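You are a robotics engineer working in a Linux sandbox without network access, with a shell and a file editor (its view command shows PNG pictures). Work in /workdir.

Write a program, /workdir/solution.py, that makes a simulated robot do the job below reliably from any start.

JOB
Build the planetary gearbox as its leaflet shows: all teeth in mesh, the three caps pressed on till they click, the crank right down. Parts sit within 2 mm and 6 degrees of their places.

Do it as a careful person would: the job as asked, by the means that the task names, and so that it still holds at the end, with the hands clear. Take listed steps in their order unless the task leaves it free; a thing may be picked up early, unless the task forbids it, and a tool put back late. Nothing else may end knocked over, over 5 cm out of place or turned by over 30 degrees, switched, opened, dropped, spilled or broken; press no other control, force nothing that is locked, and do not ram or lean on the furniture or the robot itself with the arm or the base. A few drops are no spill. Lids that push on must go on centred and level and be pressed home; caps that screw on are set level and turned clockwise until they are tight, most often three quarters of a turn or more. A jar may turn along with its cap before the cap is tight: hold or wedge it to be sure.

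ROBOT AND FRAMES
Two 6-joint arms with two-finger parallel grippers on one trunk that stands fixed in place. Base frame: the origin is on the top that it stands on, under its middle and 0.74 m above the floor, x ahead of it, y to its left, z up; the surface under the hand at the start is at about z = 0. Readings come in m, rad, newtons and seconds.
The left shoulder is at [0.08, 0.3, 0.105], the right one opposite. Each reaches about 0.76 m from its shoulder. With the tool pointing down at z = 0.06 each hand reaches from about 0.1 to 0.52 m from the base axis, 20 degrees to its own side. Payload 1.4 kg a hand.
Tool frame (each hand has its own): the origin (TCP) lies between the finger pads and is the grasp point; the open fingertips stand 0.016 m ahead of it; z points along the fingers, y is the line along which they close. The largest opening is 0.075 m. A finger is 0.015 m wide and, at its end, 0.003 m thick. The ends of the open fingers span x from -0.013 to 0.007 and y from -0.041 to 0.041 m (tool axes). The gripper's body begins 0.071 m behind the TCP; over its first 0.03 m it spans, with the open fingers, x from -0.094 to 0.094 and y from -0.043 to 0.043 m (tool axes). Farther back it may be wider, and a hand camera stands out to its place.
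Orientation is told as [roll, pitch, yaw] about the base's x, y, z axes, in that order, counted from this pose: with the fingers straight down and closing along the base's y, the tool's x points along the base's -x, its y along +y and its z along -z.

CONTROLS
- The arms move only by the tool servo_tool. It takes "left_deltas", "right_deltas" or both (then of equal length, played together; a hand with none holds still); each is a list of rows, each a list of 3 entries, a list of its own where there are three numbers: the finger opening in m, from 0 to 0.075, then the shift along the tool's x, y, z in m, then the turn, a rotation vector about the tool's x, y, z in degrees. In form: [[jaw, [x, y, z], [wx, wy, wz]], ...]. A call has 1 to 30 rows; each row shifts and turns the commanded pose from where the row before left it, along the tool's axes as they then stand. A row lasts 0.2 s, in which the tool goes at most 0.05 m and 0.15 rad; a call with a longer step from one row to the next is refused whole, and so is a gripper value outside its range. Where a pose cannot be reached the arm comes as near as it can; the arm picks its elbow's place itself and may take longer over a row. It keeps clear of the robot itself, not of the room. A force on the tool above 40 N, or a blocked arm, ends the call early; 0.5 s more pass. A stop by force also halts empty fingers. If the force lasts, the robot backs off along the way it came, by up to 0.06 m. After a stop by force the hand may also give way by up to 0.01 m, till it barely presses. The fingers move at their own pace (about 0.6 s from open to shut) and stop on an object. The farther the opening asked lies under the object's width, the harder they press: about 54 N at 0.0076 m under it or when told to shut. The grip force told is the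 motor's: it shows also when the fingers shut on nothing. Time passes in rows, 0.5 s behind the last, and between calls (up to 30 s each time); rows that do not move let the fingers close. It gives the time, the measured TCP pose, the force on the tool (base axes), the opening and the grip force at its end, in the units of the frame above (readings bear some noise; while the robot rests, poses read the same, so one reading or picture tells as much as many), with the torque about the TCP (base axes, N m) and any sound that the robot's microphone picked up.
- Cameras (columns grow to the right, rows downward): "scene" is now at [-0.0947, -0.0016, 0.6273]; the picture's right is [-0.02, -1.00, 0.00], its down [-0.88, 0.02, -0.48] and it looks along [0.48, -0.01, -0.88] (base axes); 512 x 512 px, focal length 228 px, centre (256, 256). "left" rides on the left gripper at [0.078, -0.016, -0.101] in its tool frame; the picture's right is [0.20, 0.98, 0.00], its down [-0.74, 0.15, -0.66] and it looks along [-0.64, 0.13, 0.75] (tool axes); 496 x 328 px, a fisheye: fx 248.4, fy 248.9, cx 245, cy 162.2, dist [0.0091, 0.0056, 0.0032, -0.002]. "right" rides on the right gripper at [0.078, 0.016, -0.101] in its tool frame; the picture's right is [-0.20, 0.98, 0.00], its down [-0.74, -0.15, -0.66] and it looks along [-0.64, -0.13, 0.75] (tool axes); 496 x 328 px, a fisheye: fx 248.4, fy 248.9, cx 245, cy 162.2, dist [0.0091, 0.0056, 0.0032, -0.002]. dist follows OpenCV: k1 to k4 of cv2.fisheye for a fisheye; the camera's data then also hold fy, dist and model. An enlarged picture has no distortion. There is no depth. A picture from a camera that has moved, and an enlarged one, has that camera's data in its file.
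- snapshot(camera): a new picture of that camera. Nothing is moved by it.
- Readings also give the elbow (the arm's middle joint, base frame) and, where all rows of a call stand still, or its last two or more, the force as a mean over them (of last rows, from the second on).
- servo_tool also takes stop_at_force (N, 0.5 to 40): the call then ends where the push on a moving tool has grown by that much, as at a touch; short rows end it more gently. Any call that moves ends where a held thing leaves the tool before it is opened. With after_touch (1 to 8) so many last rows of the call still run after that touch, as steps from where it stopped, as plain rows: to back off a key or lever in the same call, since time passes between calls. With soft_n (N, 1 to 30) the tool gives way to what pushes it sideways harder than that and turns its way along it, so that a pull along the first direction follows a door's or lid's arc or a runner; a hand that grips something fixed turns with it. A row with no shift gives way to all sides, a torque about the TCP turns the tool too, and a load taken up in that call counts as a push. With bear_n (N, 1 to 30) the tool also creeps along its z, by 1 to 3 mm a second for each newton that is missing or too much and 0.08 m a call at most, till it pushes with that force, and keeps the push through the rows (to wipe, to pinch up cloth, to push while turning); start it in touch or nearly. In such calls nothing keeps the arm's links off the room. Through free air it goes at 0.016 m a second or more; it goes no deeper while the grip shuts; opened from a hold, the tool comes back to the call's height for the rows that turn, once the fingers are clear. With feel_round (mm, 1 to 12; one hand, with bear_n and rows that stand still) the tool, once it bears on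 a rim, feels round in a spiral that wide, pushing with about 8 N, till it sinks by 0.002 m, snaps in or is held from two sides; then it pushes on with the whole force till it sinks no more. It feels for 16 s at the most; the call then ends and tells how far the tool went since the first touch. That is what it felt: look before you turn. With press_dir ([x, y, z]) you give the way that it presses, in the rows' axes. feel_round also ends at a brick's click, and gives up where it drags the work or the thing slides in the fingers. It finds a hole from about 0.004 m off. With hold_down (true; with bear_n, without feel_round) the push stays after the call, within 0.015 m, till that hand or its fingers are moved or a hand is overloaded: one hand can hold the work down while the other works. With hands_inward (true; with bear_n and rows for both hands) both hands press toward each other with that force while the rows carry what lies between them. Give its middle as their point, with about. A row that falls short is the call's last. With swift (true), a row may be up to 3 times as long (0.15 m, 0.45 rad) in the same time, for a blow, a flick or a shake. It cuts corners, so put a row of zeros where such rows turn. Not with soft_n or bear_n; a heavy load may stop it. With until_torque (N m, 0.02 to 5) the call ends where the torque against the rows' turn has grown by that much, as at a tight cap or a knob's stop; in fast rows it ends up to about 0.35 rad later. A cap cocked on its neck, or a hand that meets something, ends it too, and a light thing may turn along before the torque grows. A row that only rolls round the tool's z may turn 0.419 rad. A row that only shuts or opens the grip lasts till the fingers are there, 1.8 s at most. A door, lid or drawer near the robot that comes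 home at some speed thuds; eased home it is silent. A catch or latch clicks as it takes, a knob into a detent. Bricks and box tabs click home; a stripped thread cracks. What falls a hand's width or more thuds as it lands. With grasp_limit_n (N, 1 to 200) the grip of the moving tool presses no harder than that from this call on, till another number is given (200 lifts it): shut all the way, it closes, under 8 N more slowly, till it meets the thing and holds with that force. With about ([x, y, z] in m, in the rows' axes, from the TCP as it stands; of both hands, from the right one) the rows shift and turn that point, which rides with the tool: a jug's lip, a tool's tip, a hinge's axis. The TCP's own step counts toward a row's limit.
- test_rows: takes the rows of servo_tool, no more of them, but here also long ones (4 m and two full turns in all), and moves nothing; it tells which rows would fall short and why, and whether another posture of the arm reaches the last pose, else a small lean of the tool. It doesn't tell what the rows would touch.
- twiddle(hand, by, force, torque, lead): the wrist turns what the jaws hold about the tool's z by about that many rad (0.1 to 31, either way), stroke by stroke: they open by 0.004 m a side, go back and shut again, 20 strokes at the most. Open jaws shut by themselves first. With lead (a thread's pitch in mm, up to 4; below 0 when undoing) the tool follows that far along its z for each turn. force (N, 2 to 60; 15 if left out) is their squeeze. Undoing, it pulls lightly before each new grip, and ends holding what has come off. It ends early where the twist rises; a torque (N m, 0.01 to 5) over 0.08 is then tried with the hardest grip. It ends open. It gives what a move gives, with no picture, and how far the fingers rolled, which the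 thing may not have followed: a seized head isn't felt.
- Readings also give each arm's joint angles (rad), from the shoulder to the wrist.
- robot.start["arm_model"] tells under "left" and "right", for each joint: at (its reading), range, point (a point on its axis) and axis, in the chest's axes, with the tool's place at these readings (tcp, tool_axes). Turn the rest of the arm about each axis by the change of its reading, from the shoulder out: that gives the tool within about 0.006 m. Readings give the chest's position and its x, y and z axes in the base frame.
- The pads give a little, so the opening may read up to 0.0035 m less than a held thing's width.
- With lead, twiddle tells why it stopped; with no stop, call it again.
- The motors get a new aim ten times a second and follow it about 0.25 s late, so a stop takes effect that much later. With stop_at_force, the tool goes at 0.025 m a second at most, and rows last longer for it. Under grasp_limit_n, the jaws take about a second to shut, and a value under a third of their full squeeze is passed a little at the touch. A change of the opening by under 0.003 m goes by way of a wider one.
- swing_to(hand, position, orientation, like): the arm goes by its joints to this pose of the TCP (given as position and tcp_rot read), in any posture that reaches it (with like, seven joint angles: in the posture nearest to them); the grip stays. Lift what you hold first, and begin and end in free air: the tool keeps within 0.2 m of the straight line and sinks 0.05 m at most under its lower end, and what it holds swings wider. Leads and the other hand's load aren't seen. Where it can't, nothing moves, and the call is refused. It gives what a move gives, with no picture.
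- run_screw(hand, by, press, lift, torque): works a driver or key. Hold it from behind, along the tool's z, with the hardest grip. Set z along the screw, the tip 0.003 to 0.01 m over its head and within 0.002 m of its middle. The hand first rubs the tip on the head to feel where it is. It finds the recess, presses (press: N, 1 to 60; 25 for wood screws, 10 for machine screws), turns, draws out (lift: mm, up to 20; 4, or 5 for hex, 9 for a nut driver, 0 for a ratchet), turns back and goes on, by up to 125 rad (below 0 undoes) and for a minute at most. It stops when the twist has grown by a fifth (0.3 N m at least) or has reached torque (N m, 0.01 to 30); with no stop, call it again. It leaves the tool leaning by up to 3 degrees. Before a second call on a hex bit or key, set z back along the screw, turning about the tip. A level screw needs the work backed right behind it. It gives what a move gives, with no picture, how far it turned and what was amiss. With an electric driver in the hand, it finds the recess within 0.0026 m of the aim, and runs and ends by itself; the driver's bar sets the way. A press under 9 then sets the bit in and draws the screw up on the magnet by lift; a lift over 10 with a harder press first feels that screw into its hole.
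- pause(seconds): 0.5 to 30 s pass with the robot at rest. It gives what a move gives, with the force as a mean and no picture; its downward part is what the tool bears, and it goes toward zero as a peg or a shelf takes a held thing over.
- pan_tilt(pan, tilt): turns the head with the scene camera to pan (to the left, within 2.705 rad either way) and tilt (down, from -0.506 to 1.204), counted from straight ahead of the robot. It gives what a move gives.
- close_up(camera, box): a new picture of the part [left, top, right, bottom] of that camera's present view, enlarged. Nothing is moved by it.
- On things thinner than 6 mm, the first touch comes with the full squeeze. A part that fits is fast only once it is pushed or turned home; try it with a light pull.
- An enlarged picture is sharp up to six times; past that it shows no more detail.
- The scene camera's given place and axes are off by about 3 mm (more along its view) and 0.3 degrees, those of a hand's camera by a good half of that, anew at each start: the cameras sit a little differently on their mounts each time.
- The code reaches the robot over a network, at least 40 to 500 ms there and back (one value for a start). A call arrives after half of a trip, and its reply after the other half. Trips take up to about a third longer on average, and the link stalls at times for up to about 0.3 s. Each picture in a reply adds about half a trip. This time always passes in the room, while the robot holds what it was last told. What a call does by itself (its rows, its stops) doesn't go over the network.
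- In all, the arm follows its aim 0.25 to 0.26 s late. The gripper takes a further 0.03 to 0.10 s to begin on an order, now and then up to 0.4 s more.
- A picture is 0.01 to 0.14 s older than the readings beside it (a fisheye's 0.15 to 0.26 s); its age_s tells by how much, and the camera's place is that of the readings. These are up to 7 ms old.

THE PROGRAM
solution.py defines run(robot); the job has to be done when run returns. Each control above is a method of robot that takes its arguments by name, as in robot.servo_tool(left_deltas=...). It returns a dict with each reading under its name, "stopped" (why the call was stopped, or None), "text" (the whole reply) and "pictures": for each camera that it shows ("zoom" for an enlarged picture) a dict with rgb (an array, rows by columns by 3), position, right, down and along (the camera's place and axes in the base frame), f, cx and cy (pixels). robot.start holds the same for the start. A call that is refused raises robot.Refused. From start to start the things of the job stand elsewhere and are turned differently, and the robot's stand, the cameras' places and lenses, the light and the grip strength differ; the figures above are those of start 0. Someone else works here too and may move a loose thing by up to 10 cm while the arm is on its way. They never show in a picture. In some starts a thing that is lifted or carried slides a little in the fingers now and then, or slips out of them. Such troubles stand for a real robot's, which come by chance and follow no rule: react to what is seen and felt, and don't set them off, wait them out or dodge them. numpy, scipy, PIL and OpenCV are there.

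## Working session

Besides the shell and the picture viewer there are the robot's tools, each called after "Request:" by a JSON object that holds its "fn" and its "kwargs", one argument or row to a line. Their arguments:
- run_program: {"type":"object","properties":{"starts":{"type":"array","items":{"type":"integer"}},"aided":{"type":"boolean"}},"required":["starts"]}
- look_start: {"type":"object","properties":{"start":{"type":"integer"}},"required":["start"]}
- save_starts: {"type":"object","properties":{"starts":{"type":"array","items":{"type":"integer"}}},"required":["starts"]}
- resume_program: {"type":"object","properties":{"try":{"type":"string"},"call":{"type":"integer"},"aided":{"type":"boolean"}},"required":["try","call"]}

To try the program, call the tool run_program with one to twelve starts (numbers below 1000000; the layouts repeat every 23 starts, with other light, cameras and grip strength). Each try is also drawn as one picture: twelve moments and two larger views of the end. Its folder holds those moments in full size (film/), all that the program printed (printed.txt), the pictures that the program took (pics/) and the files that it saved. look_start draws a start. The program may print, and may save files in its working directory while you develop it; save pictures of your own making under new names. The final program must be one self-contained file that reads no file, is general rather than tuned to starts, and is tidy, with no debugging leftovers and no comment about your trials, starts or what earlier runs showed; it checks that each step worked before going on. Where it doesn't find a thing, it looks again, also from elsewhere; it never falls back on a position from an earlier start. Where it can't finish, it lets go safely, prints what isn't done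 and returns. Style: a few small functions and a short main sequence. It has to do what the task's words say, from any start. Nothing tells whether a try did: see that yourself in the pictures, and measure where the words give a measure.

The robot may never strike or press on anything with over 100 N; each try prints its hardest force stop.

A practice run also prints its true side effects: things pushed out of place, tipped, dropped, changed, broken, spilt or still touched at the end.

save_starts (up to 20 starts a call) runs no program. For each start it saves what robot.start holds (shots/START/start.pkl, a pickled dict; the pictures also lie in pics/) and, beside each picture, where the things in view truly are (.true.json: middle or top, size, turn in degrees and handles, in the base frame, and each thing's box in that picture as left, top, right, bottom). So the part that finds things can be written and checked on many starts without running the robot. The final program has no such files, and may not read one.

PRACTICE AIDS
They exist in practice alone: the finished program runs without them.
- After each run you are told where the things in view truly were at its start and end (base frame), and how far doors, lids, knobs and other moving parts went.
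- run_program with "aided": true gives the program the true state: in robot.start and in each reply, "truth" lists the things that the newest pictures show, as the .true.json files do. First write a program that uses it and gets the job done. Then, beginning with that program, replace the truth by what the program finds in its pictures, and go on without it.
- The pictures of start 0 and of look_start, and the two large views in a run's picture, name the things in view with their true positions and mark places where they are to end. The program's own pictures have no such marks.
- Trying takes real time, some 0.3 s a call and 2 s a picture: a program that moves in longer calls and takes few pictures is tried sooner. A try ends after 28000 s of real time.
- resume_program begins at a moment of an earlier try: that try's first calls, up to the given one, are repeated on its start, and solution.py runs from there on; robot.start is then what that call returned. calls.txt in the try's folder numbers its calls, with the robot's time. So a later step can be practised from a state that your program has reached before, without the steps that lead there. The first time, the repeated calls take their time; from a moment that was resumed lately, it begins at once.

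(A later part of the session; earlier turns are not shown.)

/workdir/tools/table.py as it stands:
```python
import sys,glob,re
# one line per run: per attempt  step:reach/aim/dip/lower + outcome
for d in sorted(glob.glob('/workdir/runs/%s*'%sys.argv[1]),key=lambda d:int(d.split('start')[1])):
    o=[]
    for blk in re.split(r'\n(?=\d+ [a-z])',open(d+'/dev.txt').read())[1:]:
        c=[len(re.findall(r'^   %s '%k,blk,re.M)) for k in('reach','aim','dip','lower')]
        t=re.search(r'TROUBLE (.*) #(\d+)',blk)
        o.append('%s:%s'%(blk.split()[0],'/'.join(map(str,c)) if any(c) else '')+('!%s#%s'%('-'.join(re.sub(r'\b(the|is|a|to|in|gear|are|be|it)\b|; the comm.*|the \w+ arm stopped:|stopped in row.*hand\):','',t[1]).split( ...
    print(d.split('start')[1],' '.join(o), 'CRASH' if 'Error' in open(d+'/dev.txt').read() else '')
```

```bash
cd /workdir && ls runs | tail -12 && python3 tools/table.py 031; for d in runs/031_*; do echo == $d; grep -E "READY|GAVE UP|TROUBLE|DROP" $d/dev.txt | cut -c1-170 | head -40; done
```

```text
030_start126
030_start138
030_start139
030_start147
031_start0
031_start1
031_start10
031_start11
031_start2
031_start5
031_start6
031_start9
0 10:5/0/0/0 7:7/0/0/0 0:3/0/0/0 10:5/0/0/0 7:5/0/0/0 10:5/0/0/0 10:4/0/0/0 7:6/0/0/0!right-arm-stopped:-held-#60 7:4/0/0/0 2:2/0/0/0 10:5/0/0/0 10:6/0/0/0 7:6/0/0/0 
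1 0:3/0/0/0 10:4/0/0/0 7:4/0/0/0 10:3/0/0/0 7:!no-hand-gets-above-cap#29 7:!cap-not-where-was#35 7:!no-hand-gets-above-cap#41 7:2/0/0/0 2:3/0/0/0 10:4/0/0/0 7:!cap-not-where-was#58 7:7/0/0/0 0:4/0/0/0 10:!crank-gone#83 10:3/0/0/0 10:3/0/0/0!right-arm-stopped:-held-#94 10:6/0/0/0 
2 7:3/0/0/0 0:2/0/0/0 10:3/0/0/0 7:2/0/0/0!hand-does-not-get-down-c#17 7:1/0/0/0!hand-does-not-get-down-c#19 7:2/0/0/0!hand-does-not-get-down-c#22 7:3/0/0/0 10:!no-hand-gets-above-crank#34 10:3/0/0/0!hand-does-not-get-down-c#38 10:3/0/0/0 10:5/0/0/0 7:!cap-not-where-was#55 7:2/0/0/0!hand-does-not-get-down-c#58 7:2/0/0/0!hand-does-not-get-down-c#61 7:!no-hand-gets-above-cap#66 7:!no-hand-gets-above-cap#71 7:!no-hand-gets-above-cap#77 2:3/0/0/0 
5 10:3/0/0/0 7:4/0/0/0 10:3/0/0/0 7:3/0/0/0 2:2/0/0/0 10:3/0/0/0 10:5/0/0/0 7:6/0/0/0 0:3/0/0/0 10:6/0/0/0 7:!cap-not-where-was#67 7:3/0/0/0 10:3/0/0/0 7:4/0/0/0 2:!planet-gone#90 2:4/0/0/0 
6 0:3/0/0/0 10:6/0/0/0 7:4/0/0/0 10:3/0/0/0 10:2/0/0/0 10:3/0/0/0 7:4/0/0/0 2:3/0/0/0 10:3/0/0/0 10:5/0/0/0 7:!cap-not-where-was#64 7:8/0/0/0!cap-not-hand#76 7:5/0/0/0 0:6/0/0/0!bearing-not-hand#91 0:4/0/0/0 
9 10:5/0/0/0 7:3/0/0/0 0:4/0/0/0 10:!crank-gone#21 10:2/0/0/0!hand-does-not-get-down-c#25 10:!crank-gone#28 10:!crank-gone#30 10:!crank-has-tipped#32 10:6/0/0/0 7:!cap-gone#43 7:!no-way-take-cap#43 7:!no-way-take-cap#43 7:!no-hand-gets-above-cap#49 7:!no-way-take-cap#49 7:6/0/0/0!base-and-crank-not-both-#0 10:6/0/0/0 10:3/0/0/0!crank-has-tipped#73 10:6/0/0/0 10:5/0/0/0 
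10 10:2/0/0/0 7:8/0/0/0 2:4/0/0/0 10:!no-way-take-crank#20 10:!no-way-take-crank#20 10:!no-way-take-crank#21 10:4/0/0/0!hand-does-not-get-down-c#26 7:3/0/0/0 0:2/0/0/0!base-and-crank-not-both-#0 10:4/0/0/0!hand-does-not-get-down-c#40 10:!no-way-take-crank#41 10:!no-way-take-crank#41 
11 10:2/0/0/0 7:5/0/0/0 10:5/0/0/0 7:5/0/0/0 2:2/0/0/0 10:4/0/0/0 10:3/0/0/0 7:3/0/0/0 0:3/0/0/0 10:4/0/0/0 7:3/0/0/0!hand-does-not-get-down-c#61 7:1/0/0/0!hand-does-not-get-down-c#65 7:!no-hand-gets-above-cap#70 7:4/0/0/0 10:4/0/0/0 10:5/0/0/0 
== runs/031_start0
READY lean 10 call 52
READY lean 8 call 116
READY lean 0 call 154
READY lean 10 call 206
READY lean 60 call 264
READY lean 0 call 342
READY lean 12 call 405
TROUBLE the right arm stopped: stopped in row 18 (right hand): the held thing left the tool; the commanded pose is now the measured one #60 call 406 play<follow<sweep<tra
READY lean 10 call 453
READY lean 0 call 489
READY lean 0 call 592
READY lean 10 call 652
== runs/031_start1
READY lean 0 call 48
READY lean 1 call 84
READY lean 10 call 128
READY lean 1 call 162
TROUBLE no hand gets above the cap #29 call 200 go_to
TROUBLE the cap is not where it was #35 call 234 track<track<take<take
TROUBLE no hand gets above the cap #41 call 270 go_to
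READY lean 9 call 303
READY lean 0 call 339
READY lean 0 call 379
TROUBLE the cap is not where it was #58 call 401 track<track<take<take
READY lean 54 call 463
READY lean 0 call 513
TROUBLE the crank is gone #83 call 560 spot<go_to
TROUBLE the right arm stopped: stopped in row 8 (right hand): the held thing left the tool; the commanded pose is now the measured one #94 call 637 play<follow<move<rise<
READY lean 0 call 685
== runs/031_start10
READY lean 0 call 44
READY lean 31 call 107
READY lean 0 call 145
TROUBLE no way to take the crank #20 call 174 detour_move<best_move<go_to
TROUBLE no way to take the crank #20 call 200 detour_move<best_move<go_to
TROUBLE no way to take the crank #21 call 231 detour_move<best_move<go_to
TROUBLE the hand does not get down to the crank #26 call 283 take<take
TROUBLE the base and a crank are not both to be seen #0 call 324 survey
TROUBLE the base and a crank are not both to be seen #0 call 363 survey
GAVE UP
READY lean 9 call 400
READY lean 0 call 434
TROUBLE the base and a crank are not both to be seen #0 call 476 survey
TROUBLE the base and a crank are not both to be seen #0 call 515 survey
TROUBLE the base and a crank are not both to be seen #0 call 554 survey
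TROUBLE the hand does not get down to the crank #40 call 618 take<take
TROUBLE no way to take the crank #41 call 639 detour_move<best_move<go_to
TROUBLE no way to take the crank #41 call 653 detour_move<best_move<go_to
GAVE UP
== runs/031_start11
READY lean 0 call 45
READY lean 10 call 100
READY lean 10 call 148
READY lean 60 call 205
READY lean 0 call 241
READY lean 1 call 311
READY lean 9 call 357
READY lean 0 call 394
READY lean 0 call 434
TROUBLE the hand does not get down to the cap #61 call 475 take<take
TROUBLE the hand does not get down to the cap #65 call 511 take<take
TROUBLE no hand gets above the cap #70 call 549 go_to
READY lean 1 call 602
READY lean 0 call 680
== runs/031_start2
READY lean 10 call 47
READY lean 0 call 81
READY lean 0 call 118
TROUBLE the hand does not get down to the cap #17 call 153 take<take
TROUBLE the hand does not get down to the cap #19 call 181 take<take
TROUBLE the hand does not get down to the cap #22 call 216 take<take
READY lean 0 call 258
TROUBLE no hand gets above the crank #34 call 292 go_to
TROUBLE the hand does not get down to the crank #38 call 326 take<take
READY lean 1 call 411
TROUBLE the cap is not where it was #55 call 435 track<track<take<take
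TROUBLE the hand does not get down to the cap #58 call 469 take<take
TROUBLE the hand does not get down to the cap #61 call 502 take<take
TROUBLE no hand gets above the cap #66 call 542 go_to
TROUBLE no hand gets above the cap #71 call 579 go_to
TROUBLE no hand gets above the cap #77 call 612 go_to
GAVE UP
READY lean 0 call 646
== runs/031_start5
READY lean 0 call 45
READY lean 10 call 90
READY lean 10 call 128
READY lean 9 call 167
READY lean 0 call 200
READY lean 0 call 307
READY lean 45 call 368
READY lean 1 call 403
READY lean 0 call 454
TROUBLE the cap is not where it was #67 call 491 track<track<take<take
READY lean 51 call 547
READY lean 0 call 583
READY lean 61 call 631
TROUBLE the planet gear is gone #90 call 653 spot<go_to
READY lean 50 call 698
== runs/031_start6
READY lean 1 call 45
READY lean 11 call 96
READY lean 10 call 140
READY lean 19 call 240
READY lean 6 call 294
READY lean 0 call 330
READY lean 0 call 406
TROUBLE the cap is not where it was #64 call 445 track<track<take<take
TROUBLE the cap is not in the hand #76 call 523 check<take<take
READY lean 59 call 577
TROUBLE the bearing is not in the hand #91 call 638 check<take<take
READY lean 0 call 688
== runs/031_start9
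READY lean 0 call 56
READY lean 9 call 97
READY lean 10 call 140
TROUBLE the crank is gone #21 call 166 spot<go_to
TROUBLE the hand does not get down to the crank #25 call 198 take<take
TROUBLE the crank is gone #28 call 221 spot<go_to
TROUBLE the crank is gone #30 call 268 spot<go_to
TROUBLE the crank has tipped #32 call 317 take<take
GAVE UP
TROUBLE the cap is gone #43 call 437 spot<go_to
TROUBLE no way to take the cap #43 call 450 detour_move<best_move<go_to
TROUBLE no way to take the cap #43 call 461 detour_move<best_move<go_to
TROUBLE no hand gets above the cap #49 call 495 go_to
TROUBLE no way to take the cap #49 call 509 detour_move<best_move<go_to
READY lean 52 call 573
TROUBLE the base and a crank are not both to be seen #0 call 618 survey
TROUBLE the crank has tipped #73 call 708 take<take
READY lean 0 call 795
```

```bash
cd /workdir && cat dev/topple.py && wc -l src/*
```

```text
class Done(Exception): pass
RNG = [None]
def deliver(hold, step):
    hold.lift()
    if hold.tries:
        hold.tries -= 1
        hold.see_part()
        if direct_move(hold.bench, hold.ways(), step, hold.bench.obstacles(), np.inf):
            arm, rng = hold.arm, RNG[0]
            say('READY lean %.0f' % (180 - tilt(hold.in_hand) / DEG), 'call', DEV['calls'])
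            spots = vacant_spots(hold.bench, hold.part, arm); p = spots[rng.integers(len(spots))] - arm.foot[:2]
            a, r = np.arctan2(p[1], p[0]), np.clip(norm(p), 0.3, 0.36)
            T = frame(arm.foot) @ rz(a) @ frame((r, 0, 0.135)) @ FINGERS_DOWN
            hold.bench.travel(arm, T)
            pitch = rng.uniform(55, 95) * DEG
            U = frame(arm.foot) @ rz(a) @ frame((r + .03, 0, 0.135)) @ ry(-pitch) @ rz(rng.uniform(-1.2, 1.2) * (step.kind is CRANK)) @ FINGERS_DOWN
            arm.move(U); arm.set_jaw(OPEN); hold.bench.hold = None; arm.move(T)
            raise Done
    put_down(hold, step)
    return False
def nearest(self, kind):
    return max([p for p in self.loose if p.kind is kind], key=lambda p: tilt(p.pose) - self.visits(p) // 3 * 4, default=None)
Bench.nearest = nearest
ATTEMPTS = 6
def run(robot):
    robot = Counting(robot)
    try:
        bench = Bench(robot)
        for arm in bench.arms: arm.find_own_fingers()
        bench.survey([s.kind for s in STEPS])
        seed = int(abs(robot.start['left_position'][0]) * 1e6); RNG[0] = np.random.default_rng(seed)
        bench.fitted = [Part(k, raised(bench.base.pose, -0.1)) for k in (RING, SUN)]
        order = [10, 7, 10, 7, 2, 10, 7, 0]; n = int(RNG[0].integers(8))
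        while DEV['calls'] < 650:
            step = STEPS[order[n % 8]]; n += 1
            bench.loose = [p for p in bench.loose if p.kind is not step.kind]
            try:
                accomplish(bench, [step] + [s for s in STEPS if s is not step]); say('GAVE UP')
                if bench.hold: break
            except Done: pass
    except Exception: say(traceback.format_exc()[-900:])
    say('END call', DEV['calls'], 'cpu%.0f' % time.process_time())
def print(*a, **k):
    if k: __builtins__['print'](*a, **k) if isinstance(__builtins__, dict) else __builtins__.print(*a, **k)
   82 src/10_geometry.py
  156 src/20_meshes.py
   58 src/25_kinds.py
  104 src/30_vision.py
  101 src/35_find.py
   36 src/50_kinematics.py
  252 src/55_arm.py
  197 src/60_bench.py
   56 src/65_steps.py
  147 src/70_plan.py
  122 src/80_take.py
  148 src/85_place.py
   56 src/90_main.py
 1515 total
```

```bash
cd /workdir && cat src/60_bench.py src/65_steps.py src/70_plan.py
```

```text
# ---------------------------------------------------------------- what is known of the bench

PARKING = [{"left": (0.9, 0.4, 1.25), "right": (-2.3, 0.4, 1.25)},
           {"left": (2.2, 0.4, 1.25), "right": (-1.2, -0.5, 2.0)},
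           {"left": (1.2, -0.5, 2.0), "right": (0.3, 0.1, 1.45)}]
CLOSE_FIT = NEAR_REACHES, np.repeat([0.005, 0.025], 3)
WIDE_FIT = FAR_REACHES, np.repeat([0.02, 0.1], 3)
SPIN_FIT = (8, 5, 3, 2), (0.002, 0.002, 0.002, 0.01, 0.01, 0.2)
NUDGES = [about(a * DEG) for a in (8, -8, 20, -20) for about in (ry, rz, rx)]
SWINGS = [ry(side * a * DEG) for a in range(32, 100, 12) for side in (1, -1)]


class Bench:
    """The arms, the base with the parts fitted so far, the loose parts, and what else is in the way."""

    def __init__(self, robot):
        self.robot, self.arms = robot, [Arm(robot, "left"), Arm(robot, "right")]
        self.base, self.fitted, self.loose, self.pegs, self.tried, self.sought = None, [], [], [], [], []
        self.clutter, self.leaflets, self.vacant = np.zeros((0, 3)), np.zeros(TABLE_SIZE, bool), None
        self.hold, self.setbacks = None, 0

    def assembly(self):
        return [self.base, *self.fitted]

    def obstacles(self, but=None):
        parts = [part for part in self.assembly() + self.loose if part and part is not but]
        return np.vstack([self.clutter, *[part.points for part in parts]])

    def travel(self, arm, goal):
        points = self.obstacles()
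        arm.rise()
        arm.sweep(goal, points[points[:, 2] > 0.065])

    def park(self, arm, variant=0):
        q = np.r_[PARKING[variant][arm.side], 1.45, 0, 0]
        if abs(q - arm.q).max() > 0.15:
            self.travel(arm, arm.pose(q))

    def approach(self, arm, tool):
        """Brings one arm above a pose, with the other out of its way."""
        self.park(self.arms[arm is self.arms[0]])
        self.travel(arm, arm.lookout(tool, arm.height))

    def panorama(self):
        """The table as the scene camera sees it, put together from enlarged tiles."""
        whole = self.robot.start["pictures"]["scene"]
        view, size = View(whole, camera_pose(whole)), len(whole["rgb"])
        uv = view.project(frame(), np.mgrid[-0.04:0.56:0.02, -0.72:0.48:0.02, 0:1].reshape(3, -1).T)
        rgb = np.zeros((4 * size, 4 * size, 3), np.uint8)
        for i, j in np.unique(uv[view.covers(uv)] * 4 // size, axis=0).astype(int) * size:
            box = [int(v) // 4 for v in (i, j, i + size, j + size)]
            tile = self.robot.close_up(camera="scene", box=box)["pictures"]["zoom"]
            rgb[j:j + size, i:i + size] = tile["rgb"]
            whole = dict(tile, rgb=rgb, cx=tile["cx"] + i, cy=tile["cy"] + j)
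        return View(whole, camera_pose(whole), colour_cast(rgb))

    def survey(self, wanted):
        """Parks the arms, in one way after another, till the scene camera shows the base and the next part."""
        for k in range(len(PARKING)):
            for arm in sorted(self.arms, key=lambda arm: arm.tool[2, 3]):
                self.park(arm, (self.setbacks // 3 + k) % len(PARKING))
            if self.hold and self.hold.is_lost():
                self.hold = None
            with suppress(Trouble):
                self.read(Plan(self.panorama()), wanted[bool(self.hold):])
                if self.hold or self.nearest(wanted[0]):
                    return
        raise Trouble(f"the base and a {wanted[0].name} are not both to be seen")

    def find_base(self, plan):
        """Finds the base in the scene: by its colour while it is bare, later near where it was."""
        found = [f.pose for f in find(BASE, plan) if f.score > 0.82 or not self.base]
        if found:
            self.base = self.base or Part(BASE, found[0])
            self.put_base(found[0])
        elif self.base:
            self.follow_base(self.arms[0], plan.view, 0.11)
        else:
            raise Trouble("the base is not to be seen")

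    def read(self, plan, wanted):
        untouched = not self.base
        self.find_base(plan)
        base, self.loose = self.base.pose, []
        self.base.anchor = base[:3, 3] * (1, 1, 0)
        self.put_base(frame(self.base.anchor) @ rz(yaw(base)))
        for kind in dict.fromkeys(wanted):
            found = find(kind, plan, floor=kind.peg)
            parts = [Part(kind, raised(f.pose, -base[2, 3])) for f in found if f.score > 0.65]
            for part in parts if untouched else ():
                lay_flat(part, plan.view)
            parts = [part for part in parts if self.is_new(part, plan.view)]
            self.loose += sorted(parts, key=self.visits)[:wanted.count(kind)]
        self.pegs += [part.middle for part in self.loose if untouched and part.kind.peg]
        self.map_clutter(plan)

    def visits(self, part):
        """How often a hand has set out for this spot in the present step."""
        return sum(norm((part.middle - spot)[:2]) < 0.02 for spot in self.sought)

    def nearest(self, kind):
        """The loose part of a kind that is nearest to the base, if any is known."""
        parts = [part for part in self.loose if part.kind is kind]
        return min(parts, key=lambda part: self.visits(part) // 2 + norm(part.middle - self.base.middle), default=None)

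    def is_new(self, part, view, but=None):
        """Whether a part that a view shows belongs to this job and is not just a known one of the same colour."""
        twins = [o for o in self.fitted + self.loose if o.kind.colour == part.kind.colour and o.kind is not RING]
        ray = unit(part.middle - view.pose[:3, 3])
        apart = [norm(np.cross(ray, part.middle - twin.middle)) > 0.011 for twin in twins if twin is not but]
        return all(apart) and norm(part.middle - self.base.middle) < 0.56

    def map_clutter(self, plan):
        """Takes what is not wood, a known part or an arm's foot for an obstacle; the leaflets rise from their edges."""
        other = np.uint8(plan.seen & ~plan.masks["wood"])
        eye = plan.view.pose[:3, 3]
        for points in (part.points[::5] for part in self.assembly() + self.loose):
            for i, j in (shadow(points, eye) - TABLE_CORNER) / MM:
                cv2.circle(other, (int(j), int(i)), 10, 0, -1)
        other = cv2.morphologyEx(other, cv2.MORPH_OPEN, np.ones((5, 5)))
        other = cv2.morphologyEx(other, cv2.MORPH_CLOSE, np.ones((9, 9)))
        self.vacant = cv2.distanceTransform(np.uint8(plan.seen & (other == 0)), cv2.DIST_L2, 5) * MM
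        for i, j in (np.int32((arm.plate[:2] - TABLE_CORNER) / MM) for arm in self.arms):
            other[i - 48:i + 48, j - 115:j + 115] = 0
        _, labels, boxes, _ = cv2.connectedComponentsWithStats(other)
        self.leaflets |= ((boxes[:, 4] > 5000) & (boxes[:, 1] * MM + TABLE_CORNER[0] > 0.24))[labels]
        heights = np.where(self.leaflets, 2.0 * np.cumsum(self.leaflets, 0), 45 * other)[::4, ::4] * MM
        self.clutter = np.c_[np.argwhere(heights) * 4 * MM + TABLE_CORNER, heights[heights > 0].clip(0, 0.27)]

    def put_base(self, pose):
        change = pose @ inv(self.base.pose)
        for part in self.assembly():
            part.pose = change @ part.pose

    def screens(self, arm, part, also=()):
        """What may hide a part from a hand camera."""
        near = self.assembly() if norm(part.middle - self.base.middle) < 0.2 else []
        return [arm.fingers()] + [(other.kind.mesh, other.pose) for other in [*also, *near] if other is not part]

    def track(self, arm, part, view, within, also=()):
        """Where a part is in a view, given that it is about where it was or has swung between the fingertips."""
        mesh, screens, held = part.kind.mesh, self.screens(arm, part, also), self.hold and self.hold.part is part
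        pivot = arm.tool @ FINGERTIPS if held else frame(part.middle, arm.tool[:3, :3])
        best = Fit(part.pose, 0.0, 0.0)
        for k, turned in enumerate([frame()] * 3 + NUDGES + (SWINGS if held else [])):
            guess = slide(mesh, pivot @ turned @ inv(pivot) @ part.pose, view, screens, within) if k else part.pose
            for spin in np.arange(0, 0.9 * part.kind.period, part.kind.pitch):
                pose, score, length = fit(mesh, guess @ rz(spin), [view], screens, *(WIDE_FIT if k > 1 else CLOSE_FIT))
                score -= min(0.12, 0.3 * tilt(inv(part.pose) @ pose)) + 0.02 * (k > 1)
                best = max(best, Fit(pose, score, length), key=lambda f: f.score)
            if k > 1 and best.score > 0.62:
                break
        if best.score < 0.43:
            raise Trouble(f"the {part.kind.name} is not where it was")
        return best.pose

    def follow_base(self, arm, view, within, also=()):
        """Finds the base anew in a view: roughly by the bodies of all that is assembled, then by its own edges."""
        before, screens = self.base.pose, [arm.fingers(), *[(part.kind.mesh, part.pose) for part in also]]
        lofts = [apply(inv(before) @ part.pose, part.kind.mesh.lofts[0]) for part in self.fitted]
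        bodies, best = Mesh(BASE.mesh.lofts + lofts), Fit(before, 0.45, 0.0)
        for k, spin in enumerate(np.array([0, 0, 6, -6, 12, -12, 3, -3, 20, -20]) * DEG):
            guess = slide(bodies, before @ rz(spin), view, screens, within, level=True)
            self.put_base(fit(bodies, guess, [view], screens, *WIDE_FIT).pose if k or within > 0.01 else guess)
            found = fit(BASE.mesh, self.base.pose, [view], self.screens(arm, self.base, also), *CLOSE_FIT)
            best = max(best, found, key=lambda f: f.score)
            if k and best.score > 0.68:
                break
        self.put_base(best.pose)
        if not best.length:
            raise Trouble("the base is not where it was")

    def see_base(self, arm, within, also):
        self.follow_base(arm, arm.look(self.base.points, max(5 * MM, within / 2)), within, also)
        self.put_base(arm.learn_from(self.base))

    def see_fitted(self, arm, kind, also):
        """Measures how the fitted gears of a kind are turned now."""
        gears = [part for part in self.fitted if part.kind is kind]
        view = arm.look(np.vstack([gear.points for gear in gears]), 5 * MM)
        for gear in gears:
            screens, best = self.screens(arm, gear, also), Fit(gear.pose, 0.45, 0.0)
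            for spin in kind.spins(10 * DEG):
                found = fit(kind.mesh, gear.pose @ rz(spin), [view], screens, *SPIN_FIT)
                if found.length > 100 and found.score > best.score + 0.04 * bool(spin):
                    best = found
            gear.pose = best.pose


def lay_flat(part, view):
    """Sets a part that the scene camera saw about level exactly onto the table or its peg."""
    kind, eye = part.kind, view.pose[:3, 3]
    if tilt(part.pose) < 6 * DEG or kind is CAP:
        floor = kind.peg if part.pose[2, 3] > kind.peg / 2 else 0.0
        middle = eye + (part.middle - eye) * (floor + kind.middle[2] - eye[2]) / (part.middle[2] - eye[2])
        part.pose = frame(middle) @ rz(yaw(part.pose)) @ frame(-kind.middle)
        part.anchor = part.pose[:3, 3]
# ---------------------------------------------------------------- the leaflet's steps

POSTS = [frame(apply(rz(TAU / 4 + k * TAU / 3), (33.75 * MM, 0, 0))) for k in range(3)]


def bearing_of(pose):
    return np.arctan2(pose[1, 3], pose[0, 3])


def past_post(pose):
    """How far a hexagon's nearest corner is turned past a post."""
    return wrap(yaw(pose) - TAU / 4, TAU / 6)


class Step:
    """One part to fit, at a height on the base (mm). Its gates are the heights above that at which it enters
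    something, each with how well it has to be aimed; it is let go at a height, or pressed with some forces (N)."""

    def __init__(self, kind, height, gates, let_go=0.0, post=frame(), presses=()):
        self.kind, self.seat, self.let_go, self.presses = kind, raised(post, height * MM), let_go * MM, presses
        self.gates, self.entry = np.array(gates) * MM, gates[0][0] * MM
        self.meets = {PLANET: RING, SUN: PLANET, CRANK: SUN}.get(kind)

    def places(self, bench):
        """All poses in which the part sits right: its teeth in the gaps of those already fitted, and the sun's
        hexagon and the crank pointing at a post, so that a cap keeps the crank from drooping."""
        def fitted(kind):
            return [inv(bench.base.pose) @ part.pose for part in bench.fitted if part.kind is kind]

        seat, count = self.seat, self.kind.repeats or 24
        if self.kind is PLANET:
            ring = fitted(RING)[0]
            outward = bearing_of(seat - ring)
            seat = seat @ rz(outward + (42 * (yaw(ring) - outward) + np.pi) / 15)
        elif self.kind is SUN:
            phases = [27 * bearing_of(planet) - 15 * yaw(planet) for planet in fitted(PLANET)]
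            seat, count = seat @ rz(TAU / 4 + np.angle(np.exp(1j * np.array(phases)).sum()) / 12), 6
        elif self.kind is CRANK:
            sun = fitted(SUN)[0]
            seat, count = frame((*apply(sun, 0.05 * UP)[:2], 0)) @ seat @ rz(TAU / 4 + past_post(sun)), 3
        return [bench.base.pose @ seat @ rz(k * TAU / count) for k in range(count)]

    def nearest_place(self, bench, pose):
        return min(self.places(bench), key=lambda place: abs(yaw(inv(place) @ pose)))

    def miss(self, bench, part):
        return twist(inv(self.nearest_place(bench, part.pose)) @ part.pose)


STEPS = [Step(BEARING, 8.7, [(3, 0.35)]),
         Step(RING, 16.2, [(5.9, 0.7)]),
         *[Step(PLANET, 16.4, [(28.6, 1.6), (14.2, 0.6)], 7.1, post) for post in POSTS],
         Step(SUN, 9.4, [(14.2, 0.5)]),
         Step(CARRIER, 31.4, [(32, 2), (20, 0.6)], 0.5),
         *[Step(CAP, 36.6, [(8.6, 0.5)], 0, post, (17, 22, 28, 34)) for post in POSTS],
         Step(CRANK, 51.5, [(12, 0.6)], presses=(8,))]
# ---------------------------------------------------------------- choosing an arm and a grasp

Grasp = namedtuple("Grasp", "pose width cost")
Move = namedtuple("Move", "cost arm grasp goal", defaults=[None] * 3)
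SPREAD, RELEASE, CRAMPED = 12 * MM, 6 * MM, 100
JOINT_MARGIN = np.array([0.05, 0.05, 0.15, 0.03, 0.1, 0.15])
LEANS = np.arange(-50, 51, 2) * DEG
BODY_CORNERS = np.array([(x, y, -71) for x in (-94, 94) for y in (-45, 45)]) * MM


def grasps(part):
    """Tool poses, in a part's axes, that hold it with the hand coming from above."""
    for point, heading, depth, width, spare in part.kind.holds:
        upright = frame(point * MM) @ rz(heading)
        if abs((part.pose @ upright)[2, 1]) > 0.35:
            continue
        beside = part.kind.points[abs(apply(inv(upright), part.kind.points)[:, 1]) > (width / 2 + 2) * MM]
        for lean in np.arange(-180, 180, 10 if tilt(part.pose) < 1 else 5) * DEG:
            tip = np.array([1 - 3 * np.sin(2 * lean), 0, 15.7 - depth + min(2.5, depth) * abs(np.sin(2 * lean))]) * MM
            pose = upright @ ry(lean) @ FINGERS_DOWN @ frame(-tip)
            if (part.pose @ pose)[2, 2] < -0.7:
                hidden = apply(inv(pose), part.kind.middle)[0] < -0.024
                slant = np.sin(min(abs(lean), TAU / 4)) / depth
                fouled = np.clip(-clearance(pose, width * MM, width * MM + SPREAD, beside)[0] / MM, 0, 3)
                yield Grasp(pose, width * MM, 100 * slant**2 + 2 * hidden + 10 * fouled + CRAMPED * spare)


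def strain(arm, tool, width, opening, obstacles, span=(0, 0.012)):
    """How awkward it is to work between two heights over a tool pose; infinite if joints or obstacles forbid it."""
    low, high = (arm.solve(raised(tool, height)) for height in span)
    leeway = (np.array([low - LOWEST, high - LOWEST, HIGHEST - low, HIGHEST - high]) / JOINT_MARGIN).min()
    if leeway < -1:
        return np.inf
    room = min(arm.room(low, opening), arm.room(high, opening))
    fingers, body = clearance(tool, width, opening, obstacles)
    body = min(body, apply(tool, BODY_CORNERS)[:, 2].min() - 3 * MM)
    if fingers < -5 * MM or body < 0 or room < -0.02:
        return np.inf
    beside = clearance(raised(tool, 2 * MM), width, opening, obstacles)[0]
    tight = np.array([3 - beside / (2.5 * MM), 2 - body / 0.015, 6 - room / (5 * MM)]).clip(0)
    posture = 4 * max(0, 0.9 - high[2]) + (low[5] / 1.8)**4 + 2 * (1 - tool[2, 2]**2) + 20 * tool[2, 1]**2
    return posture + tight @ tight + CRAMPED * (leeway < 1 or fingers < 0 or body < 6 * MM or room < 5 * MM)


def nearby(points, pose):
    return points[norm(points[:, :2] - pose[:2, 3], axis=1) < 0.11 + points[:, 2].clip(0, 0.15)]


def ways_to_take(bench, part, obstacles, inertia=1):
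    """Moves that take a part, the best first; cramped ones only if there are no others. Those like one that failed
    rank lower."""
    points, moves = nearby(obstacles, part.pose), []
    failed = [(arm, T) for arm, T in bench.tried if norm(T[:3, 3] - part.middle) < part.kind.radius + 0.03]
    for grasp in grasps(part):
        if grasp.cost >= CRAMPED and any(move.cost < CRAMPED for move in moves):
            break
        tool = part.pose @ grasp.pose
        for arm in bench.arms:
            cost = grasp.cost + strain(arm, tool, grasp.width, grasp.width + SPREAD, points)
            shunned = sum(1 + 4 * (norm(T - tool) < 0.5) for other, T in failed if other is arm)
            if cost < np.inf:
                way = inertia * min(0.7, norm((arm.tool - tool)[:2] * (0.4, 0.4, 0, 4)))
                moves.append(Move(cost + shunned * (1 + cost / 20) + way, arm, grasp))
    return sorted([move for move in moves if move.cost < CRAMPED] or moves, key=lambda move: move.cost)


def direct_move(bench, ways, step, obstacles, limit=CRAMPED):
    """The best of some ways to hold a part in which it can be put in its place, if there is one."""
    goals, best, known = step.places(bench), Move(limit), {}
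    points, span = nearby(obstacles, goals[0]), (-0.035 * bool(step.presses), step.entry - step.let_go + 3 * MM)
    for cost, arm, grasp, _ in ways:
        for goal in goals if cost < best.cost else ():
            tool = raised(goal, step.let_go + MM) @ grasp.pose
            key = arm, tuple(np.round(tool[:3], 2).flat)
            if key not in known:
                known[key] = 1.5 * strain(arm, tool, grasp.width, grasp.width + RELEASE, points, span)
            if cost + known[key] < best.cost:
                best = Move(cost + known[key], arm, grasp, goal)
    return best if best.arm else None


def vacant_spots(bench, part, arm):
    """Free places on the table for a part, within reach of this arm and of the one nearest to the base."""
    free = bench.vacant[::20, ::20] - part.kind.radius
    cells, free = np.argwhere(free > 0.012) * 20 * MM + TABLE_CORNER, free[free > 0.012]
    room = KDTree(bench.obstacles(part)[:, :2]).query(cells)[0] - part.kind.radius
    for peg in bench.pegs:
        room = np.minimum(room, norm(cells - peg[:2], axis=1) - 0.1 - part.kind.radius)
    fitter = min(bench.arms, key=lambda a: abs(norm(a.foot - bench.base.middle) - 0.3))
    cost = 0.2 * norm(cells - part.middle[:2], axis=1) + 2 * (0.04 - room).clip(0) + (0.1 - free).clip(0)
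    cost += sum((abs(norm(cells - a.foot[:2], axis=1) - 0.3) - 0.08).clip(0) for a in (arm, fitter))
    return [cells[k] for k in np.argsort(cost) if room[k] > 0.01 and cells[k, 0] > 0.14][:16:2]


def ways_to_right(part, takes):
    """Ways to take a part, each with an attitude that the hand can lean it to without meeting the table, and from
    which it falls upright or, if it is upside down, at least onto its side."""
    ways, tools = [], np.array([ry(lean) @ FINGERS_DOWN for lean in LEANS])
    for move in takes:
        poses = tools @ inv(move.grasp.pose)
        room = (tools[:, 2, :3] @ BODY_CORNERS.T).min(1) - [apply(T, part.kind.points[::10])[:, 2].min() for T in poses]
        amiss = abs(np.array([tilt(T) for T in poses]) - part.kind.rest_tilt) / DEG
        best = np.argmin(amiss + 0.6 * (LEANS / (40 * DEG))**10 + CRAMPED * (room < 0.01))
        if amiss[best] < (10 if part.kind.rest_tilt else 35) or tilt(part.pose) > 135 * DEG:
            ways.append((move._replace(cost=move.cost + amiss[best]), poses[best]))
    return sorted(ways, key=lambda way: way[0].cost)


def laid_down(kind, move, attitude, where, obstacles):
    """A move that ends with the part resting on the table in some attitude."""
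    foot = np.r_[apply(attitude, kind.middle)[:2], apply(attitude, kind.mesh.vertices)[:, 2].min()]
    goal, width = where @ frame(-foot) @ attitude, move.grasp.width
    cost = strain(move.arm, goal @ move.grasp.pose, width, width + SPREAD, obstacles)
    return move._replace(goal=goal, cost=move.cost + cost)


def detour_move(bench, part, takes, step):
    """The best way to put a part down elsewhere, or more upright, so that it can be taken anew."""
    kind, points, moves = part.kind, bench.obstacles(part), []
    righting = ways_to_right(part, takes)
    ways = righting or [(move, part.pose) for move in takes]
    for arm in bench.arms:
        own = [way for way in ways if way[0].arm is arm][:4]
        for spot in vacant_spots(bench, part, arm) if own else ():
            near = nearby(points, frame((*spot, 0)))
            for where in (frame((*spot, 0)) @ rz(k * TAU / 12) for k in range(12)):
                moves.append(min((laid_down(kind, *way, where, near) for way in own), key=lambda move: move.cost))
    moves = sorted((move for move in moves if move.cost < np.inf), key=lambda move: move.cost)
    if not moves:
        raise Trouble(f"no way to take the {kind.name}")

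    def whole_cost(move):
        after = Part(kind, move.goal)
        anew = ways_to_take(bench, after, points)
        if righting:
            sequels = [direct_move(bench, anew[:8], step, points)]
        else:
            sequels = [sequel for sequel, _ in ways_to_right(after, anew)]
        return move.cost + min([CRAMPED] + [sequel.cost for sequel in sequels if sequel])

    return min((moves[k] for k in np.unique(np.geomspace(1, len(moves), 30).astype(int)) - 1), key=whole_cost)


def best_move(bench, part, step, inertia):
    points = bench.obstacles(part)
    takes = ways_to_take(bench, part, points, inertia)
    return direct_move(bench, takes, step, points) or detour_move(bench, part, takes, step)
```

```bash
cd /workdir && cat src/80_take.py src/85_place.py src/90_main.py
```

```text
# ---------------------------------------------------------------- taking a part

STEADY = 12 * DEG


def spot(bench, arm, part):
    """Finds a loose part under the hand."""
    for margin in (0.025, 0.12):
        plan = Plan(arm.look(part.points, margin))
        fits = find(part.kind, plan, bench.screens(arm, part), part.points[:, 2].min())
        found = [new for new in (Part(part.kind, f.pose) for f in fits) if bench.is_new(new, plan.view, part)]
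        if found:
            new = min(found, key=lambda new: norm(new.middle - part.middle))
            part.anchor = part.anchor if norm(new.middle - part.middle) < UNMOVED else None
            part.pose = new.pose
            if part.anchor is not None:
                part.pose = arm.learn_from(part)
            return
    raise Trouble(f"the {part.kind.name} is gone")


def go_to(bench, part, step):
    """Brings the best arm above a part and gives the move, planned on what its hand camera sees."""
    arm = None
    bench.sought.append(part.middle)
    for inertia in (1, 1, 4, 12, 30):
        move = best_move(bench, part, step, inertia)
        tool = part.pose @ move.grasp.pose
        way = between(move.arm.tool, move.arm.lookout(tool, TRAVEL_HEIGHT))
        if move.arm is arm and norm(way[:2]) < 0.04 and abs(way[5]) < 0.6:
            return move
        arm, move.arm.jaw, move.arm.height = move.arm, OPEN, TRAVEL_HEIGHT
        bench.tried.append((arm, tool))
        bench.approach(arm, tool)
        spot(bench, arm, part)
        bench.tried.pop()
    bench.tried.append((arm, tool))
    raise Trouble(f"no hand gets above the {part.kind.name}")


def take(bench, arm, part, grasp):
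    """Steers the open fingers round a part and grips it."""
    arm.jaw, planned, target = grasp.width + SPREAD, part.pose, part.pose @ grasp.pose
    bench.tried.append((arm, target))
    above = part.points[:, 2].max() - target[2, 3] + 0.022
    for height, tolerance in ((above, 2.5 * MM), (0, max(0.9 * MM, 0.05 * part.kind.radius))):
        for _ in range(4):
            arm.settle(raised(target, height), 0.7 * tolerance)
            if arm.tool[2, 3] > target[2, 3] + height + 8 * MM:
                raise Trouble(f"the hand does not get down to the {part.kind.name}")
            part.pose = bench.track(arm, part, arm.look(part.points, 8 * MM), 8 * MM)
            if tilt(inv(planned) @ part.pose) > STEADY:
                raise Trouble(f"the {part.kind.name} has tipped")
            target = part.pose @ rz(yaw(inv(part.pose) @ planned)) @ grasp.pose
            note("reach", twist(inv(target) @ arm.tool), arm)
            if norm(between(arm.tool, raised(target, height))[:3]) < min(1.3 * tolerance, height + 1.3 * MM):
                break
    bench.loose.remove(part)
    bench.hold, part.anchor, arm.clicked = Hold(bench, arm, part, grasp, inv(target) @ part.pose), None, False
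    arm.set_jaw(grasp.width - 8 * MM)
    bench.hold.check()


class Hold:
    """A part in a hand, with the number of tries left to fit it from this grip.
    It is carried so high that it stays clear of the assembly even if it swings down between the fingertips."""

    def __init__(self, bench, arm, part, grasp, in_hand):
        self.bench, self.arm, self.part, self.width, self.in_hand = bench, arm, part, grasp.width, in_hand
        self.tries = 2 if grasp.cost < CRAMPED else 0
        overhang = norm(apply(inv(FINGERTIPS) @ in_hand, part.kind.points)[:, ::2], axis=1).max()
        arm.height = max(TRAVEL_HEIGHT, 0.082 + overhang)

    def lift(self):
        self.arm.move(raised(self.arm.tool, 0.014), 4 * MM, free=False)
        self.arm.rise()
        self.check()

    def is_lost(self):
        return self.arm.gap < self.width - 5.5 * MM

    def check(self):
        self.part.pose = self.arm.tool @ self.in_hand
        if self.is_lost():
            raise Trouble(f"the {self.part.kind.name} is not in the hand")

    @property
    def point(self):
        return (self.arm.tool @ self.in_hand)[:3, 3]

    def ways(self):
        return [Move(0, self.arm, Grasp(inv(self.in_hand), self.width, 0))]

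    def tool_for(self, pose):
        return pose @ inv(self.in_hand)

    def miss(self, place):
        """Shift and turn of the part from a place on the base."""
        return twist(inv(self.bench.base.pose @ place) @ self.part.pose)

    def see_part(self, swing=TAU):
        """Measures the part in the hand, where it may have swung by some angle at most."""
        arm, part, before = self.arm, self.part, self.in_hand
        self.check()
        seen = self.bench.track(arm, part, arm.look(part.points, 10 * MM), 6 * MM)
        spin = yaw(inv(part.pose) @ seen)
        part.pose = seen @ rz(wrap(spin, part.kind.pitch) - spin)
        self.in_hand = inv(arm.tool) @ part.pose
        if tilt(inv(before) @ self.in_hand) > swing:
            raise Trouble(f"the {part.kind.name} has swung in the fingers")

    def see_both(self, within=6 * MM):
        """Measures the part in the hand and the base under it."""
        self.see_part(STEADY)
        self.bench.see_base(self.arm, within, [self.part])
        self.check()

    def let_go(self, opening):
        self.bench.hold = None
        self.bench.loose.append(self.part)
        self.arm.set_jaw(self.width + opening)
        self.arm.move(raised(self.arm.tool, 0.012), 5 * MM, free=False)
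# ---------------------------------------------------------------- putting it in its place

ENTERED = 1.3 * MM


def put_down(hold, step):
    """Lowers the held part till the table holds it back, to be taken anew."""
    arm, goal = hold.arm, detour_move(hold.bench, hold.part, hold.ways(), step).goal
    hold.bench.approach(arm, hold.tool_for(goal))
    with suppress(Trouble):
        hold.see_part()
    for height in np.array([52, 41, 30, 19, 8, -3]) * MM:
        tool = hold.tool_for(raised(goal, height))
        arm.move(tool, 0.015 if height > 0.05 else 3 * MM, free=False)
        if arm.tool[2, 3] > tool[2, 3] + 7 * MM and height < 0.05:
            break
    hold.check()
    hold.let_go(SPREAD)


def bring(hold, step, goal):
    """Carries the held part over the base, the crank at first beside the hexagon that it would hide; gives the
    part's place on the base, in step with the teeth as they now stand."""
    bench, arm = hold.bench, hold.arm
    place = inv(bench.base.pose) @ goal
    tool = hold.tool_for(goal) @ frame((0, 0.028 * arm.sign * (step.kind is CRANK), 0))
    bench.approach(arm, tool)
    if arm.height > 0.13:
        hold.see_part(STEADY)
        arm.move(arm.lookout(tool, max(TRAVEL_HEIGHT, 0.07 + tool[2, 3] - goal[2, 3])))
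    hold.see_both(0.05)
    if step.meets:
        bench.see_fitted(arm, step.meets, [hold.part])
    place = inv(bench.base.pose) @ step.nearest_place(bench, bench.base.pose @ place)
    arm.move(hold.tool_for(raised(bench.base.pose @ place, step.entry + 0.01)))
    hold.see_both()
    return place


def take_aim(hold, gate, tolerance):
    """Hovers just above a gate, so that a dip of the shoulder leads into it."""
    bench, arm, kind = hold.bench, hold.arm, hold.part.kind
    for k in range(7):
        miss = hold.miss(gate)
        note("aim", miss, arm)
        if miss[2] < -ENTERED:
            return
        slant = norm(miss[3:5])
        if 0.6 * MM + slant * kind.radius < miss[2] < 7 * MM and norm(miss[:2]) < 3.5 * MM and slant < 1.5 * DEG:
            J, spin = arm.motion(hold.point), -miss[5] * (kind.repeats and abs(miss[5]) > 0.7 * DEG)
            way = (bench.base.pose @ gate)[:3, 3] - hold.point - spin * J[:3, 5]
            wrist = solve(J[:3, [1, 3, 4]], way)[1:]
            if norm(J[:2, 3:5] @ wrist) < tolerance * (1 + k / 6) and not spin:
                return
            arm.trim_wrist(np.r_[wrist, spin], np.r_[0.65 * tolerance / norm(J[:2, 3:5], axis=0), 5e-3])
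        else:
            arm.settle(hold.tool_for(bench.base.pose @ raised(gate, 4 * MM)), 1.8 * MM)
        hold.see_both()


def thread(hold, gate, tolerance):
    """Dips the held part through a gate; where it meets the rim it is rocked, then lifted and aimed a little aside."""
    def entered():
        hold.see_both()
        note("dip", hold.miss(gate), hold.arm)
        return hold.miss(gate)[2] < -ENTERED

    for k in range(7):
        take_aim(hold, gate @ frame(apply(rz(2.4 * k), (0.3 * MM * np.sqrt(max(0, k - 1)), 0, 0))), tolerance)
        hold.arm.dip(hold.point, hold.miss(gate)[2] + 4 * MM)
        if entered():
            return
        hold.arm.bear(hold.point, 5, 0.02)
        if entered():
            return
        hold.arm.dip(hold.point, -4 * MM)
        hold.see_both()
    raise Trouble(f"the {hold.part.kind.name} does not go in")


def lower(hold, place, forces):
    """Slides the held part down to a place, rocking it where it sticks."""
    for force in forces:
        miss = hold.miss(place)
        if miss[2] < MM and norm(miss[:2]) < 1.3 * MM:
            break
        if force and miss[2] > MM:
            hold.arm.bear(hold.point, force, 0.018)
        hold.arm.move(hold.tool_for(hold.bench.base.pose @ raised(place, -1.5 * MM)), 2 * MM, free=False)
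        hold.see_both()
        note("lower", hold.miss(place), hold.arm)


def seat(hold, step):
    """Lowers a part that has entered, presses it ever harder till it clicks if it needs that, and lets go."""
    place = inv(hold.bench.base.pose) @ step.nearest_place(hold.bench, hold.part.pose)
    if step.kind is CRANK:
        place = place @ rz(-past_post(place))
    try:
        lower(hold, raised(place, step.let_go), (0,) if step.kind is CAP else (0, 5, 8))
        for force in step.presses:
            if not hold.arm.clicked:
                hold.arm.bear(hold.point, force)
    finally:
        hold.let_go(RELEASE)
    hold.part.pose = raised(hold.part.pose, -step.let_go)


def inspect(bench, arm, part, step):
    """Whether a part that was let go sits in its place; if so, it counts as fitted from now on."""
    arm.jaw, on_base = OPEN, inv(bench.base.pose) @ part.pose
    arm.move(raised(arm.tool, max(0, part.points[:, 2].max(initial=0.045) + 0.022 - arm.tool[2, 3])))
    bench.see_base(arm, 6 * MM, [part])
    part.pose = bench.base.pose @ on_base
    part.pose = bench.track(arm, part, arm.look(part.points, 14 * MM), 8 * MM)
    miss = step.miss(bench, part)
    note("sits", miss, arm)
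    height, slant = 2.5 if arm.clicked else 1.6, 5.5 if part.kind in (SUN, CRANK) else 3.5
    if norm(miss[:2]) < 1.8 * MM and miss[2] < height * MM and norm(miss[3:5]) < slant * DEG:
        bench.loose.remove(part)
        bench.fitted.append(part)
    return part in bench.fitted


def is_threaded(hold, step):
    """Whether a part that has to be pressed home is on its post already, so that it must not be pulled at."""
    hold.check()
    if not step.presses or norm(step.miss(hold.bench, hold.part)[:2]) > 0.015:
        return False
    hold.see_both(0.015)
    miss = step.miss(hold.bench, hold.part)
    return norm(miss[:2]) < 2.5 * MM and miss[2] < step.entry - ENTERED


def deliver(hold, step):
    """Threads the held part into its place; where that cannot be done from this grip, it is put down instead."""
    hold.lift()
    if hold.tries:
        hold.tries -= 1
        hold.see_part()
        move = direct_move(hold.bench, hold.ways(), step, hold.bench.obstacles(), np.inf)
        if move:
            place = bring(hold, step, move.goal)
            for height, tolerance in step.gates:
                thread(hold, raised(place, height), tolerance)
            return True
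    put_down(hold, step)
    return False
# ---------------------------------------------------------------- the job

ATTEMPTS = 12


def attempt(bench, step):
    """One go at a step; true if its part now sits in its place. One that is about there gets a second look first."""
    if not bench.hold:
        part = bench.nearest(step.kind)
        move = go_to(bench, part, step)
        if norm(step.miss(bench, part)[:2]) < 0.03:
            bench.see_base(move.arm, 0.05, [part])
            if inspect(bench, move.arm, part, step):
                return True
        take(bench, move.arm, part, move.grasp)
    hold = bench.hold
    if not (is_threaded(hold, step) or deliver(hold, step)):
        return False
    seat(hold, step)
    return inspect(bench, hold.arm, hold.part, step)


def accomplish(bench, steps):
    """Works at the first of the steps till its part sits. After any trouble the loose parts are sought anew."""
    bench.setbacks, bench.tried, bench.sought, troubled = 0, [], [], False
    for _ in range(ATTEMPTS):
        try:
            if troubled or not bench.nearest(steps[0].kind):
                bench.survey([step.kind for step in steps])
            troubled = False
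            if attempt(bench, steps[0]):
                return True
        except (Trouble, bench.robot.Refused) as trouble:
            print(f"Fitting the {steps[0].kind.name}: {trouble}.")
            bench.setbacks, troubled = bench.setbacks + 1, True
    return False


def withdraw(bench, steps):
    """Puts down what is still held and takes the hands clear."""
    if bench.hold and not bench.hold.is_lost():
        with suppress(Trouble, bench.robot.Refused):
            put_down(bench.hold, steps[0])
    for arm in bench.arms:
        with suppress(Trouble, bench.robot.Refused):
            bench.park(arm)


def run(robot):
    bench, steps = Bench(robot), list(STEPS)
    for arm in bench.arms:
        arm.find_own_fingers()
    while steps and accomplish(bench, steps):
        steps.pop(0)
    withdraw(bench, steps)
    print("Not fitted: " + ", ".join(step.kind.name for step in steps) if steps else "The gearbox is built.")
```

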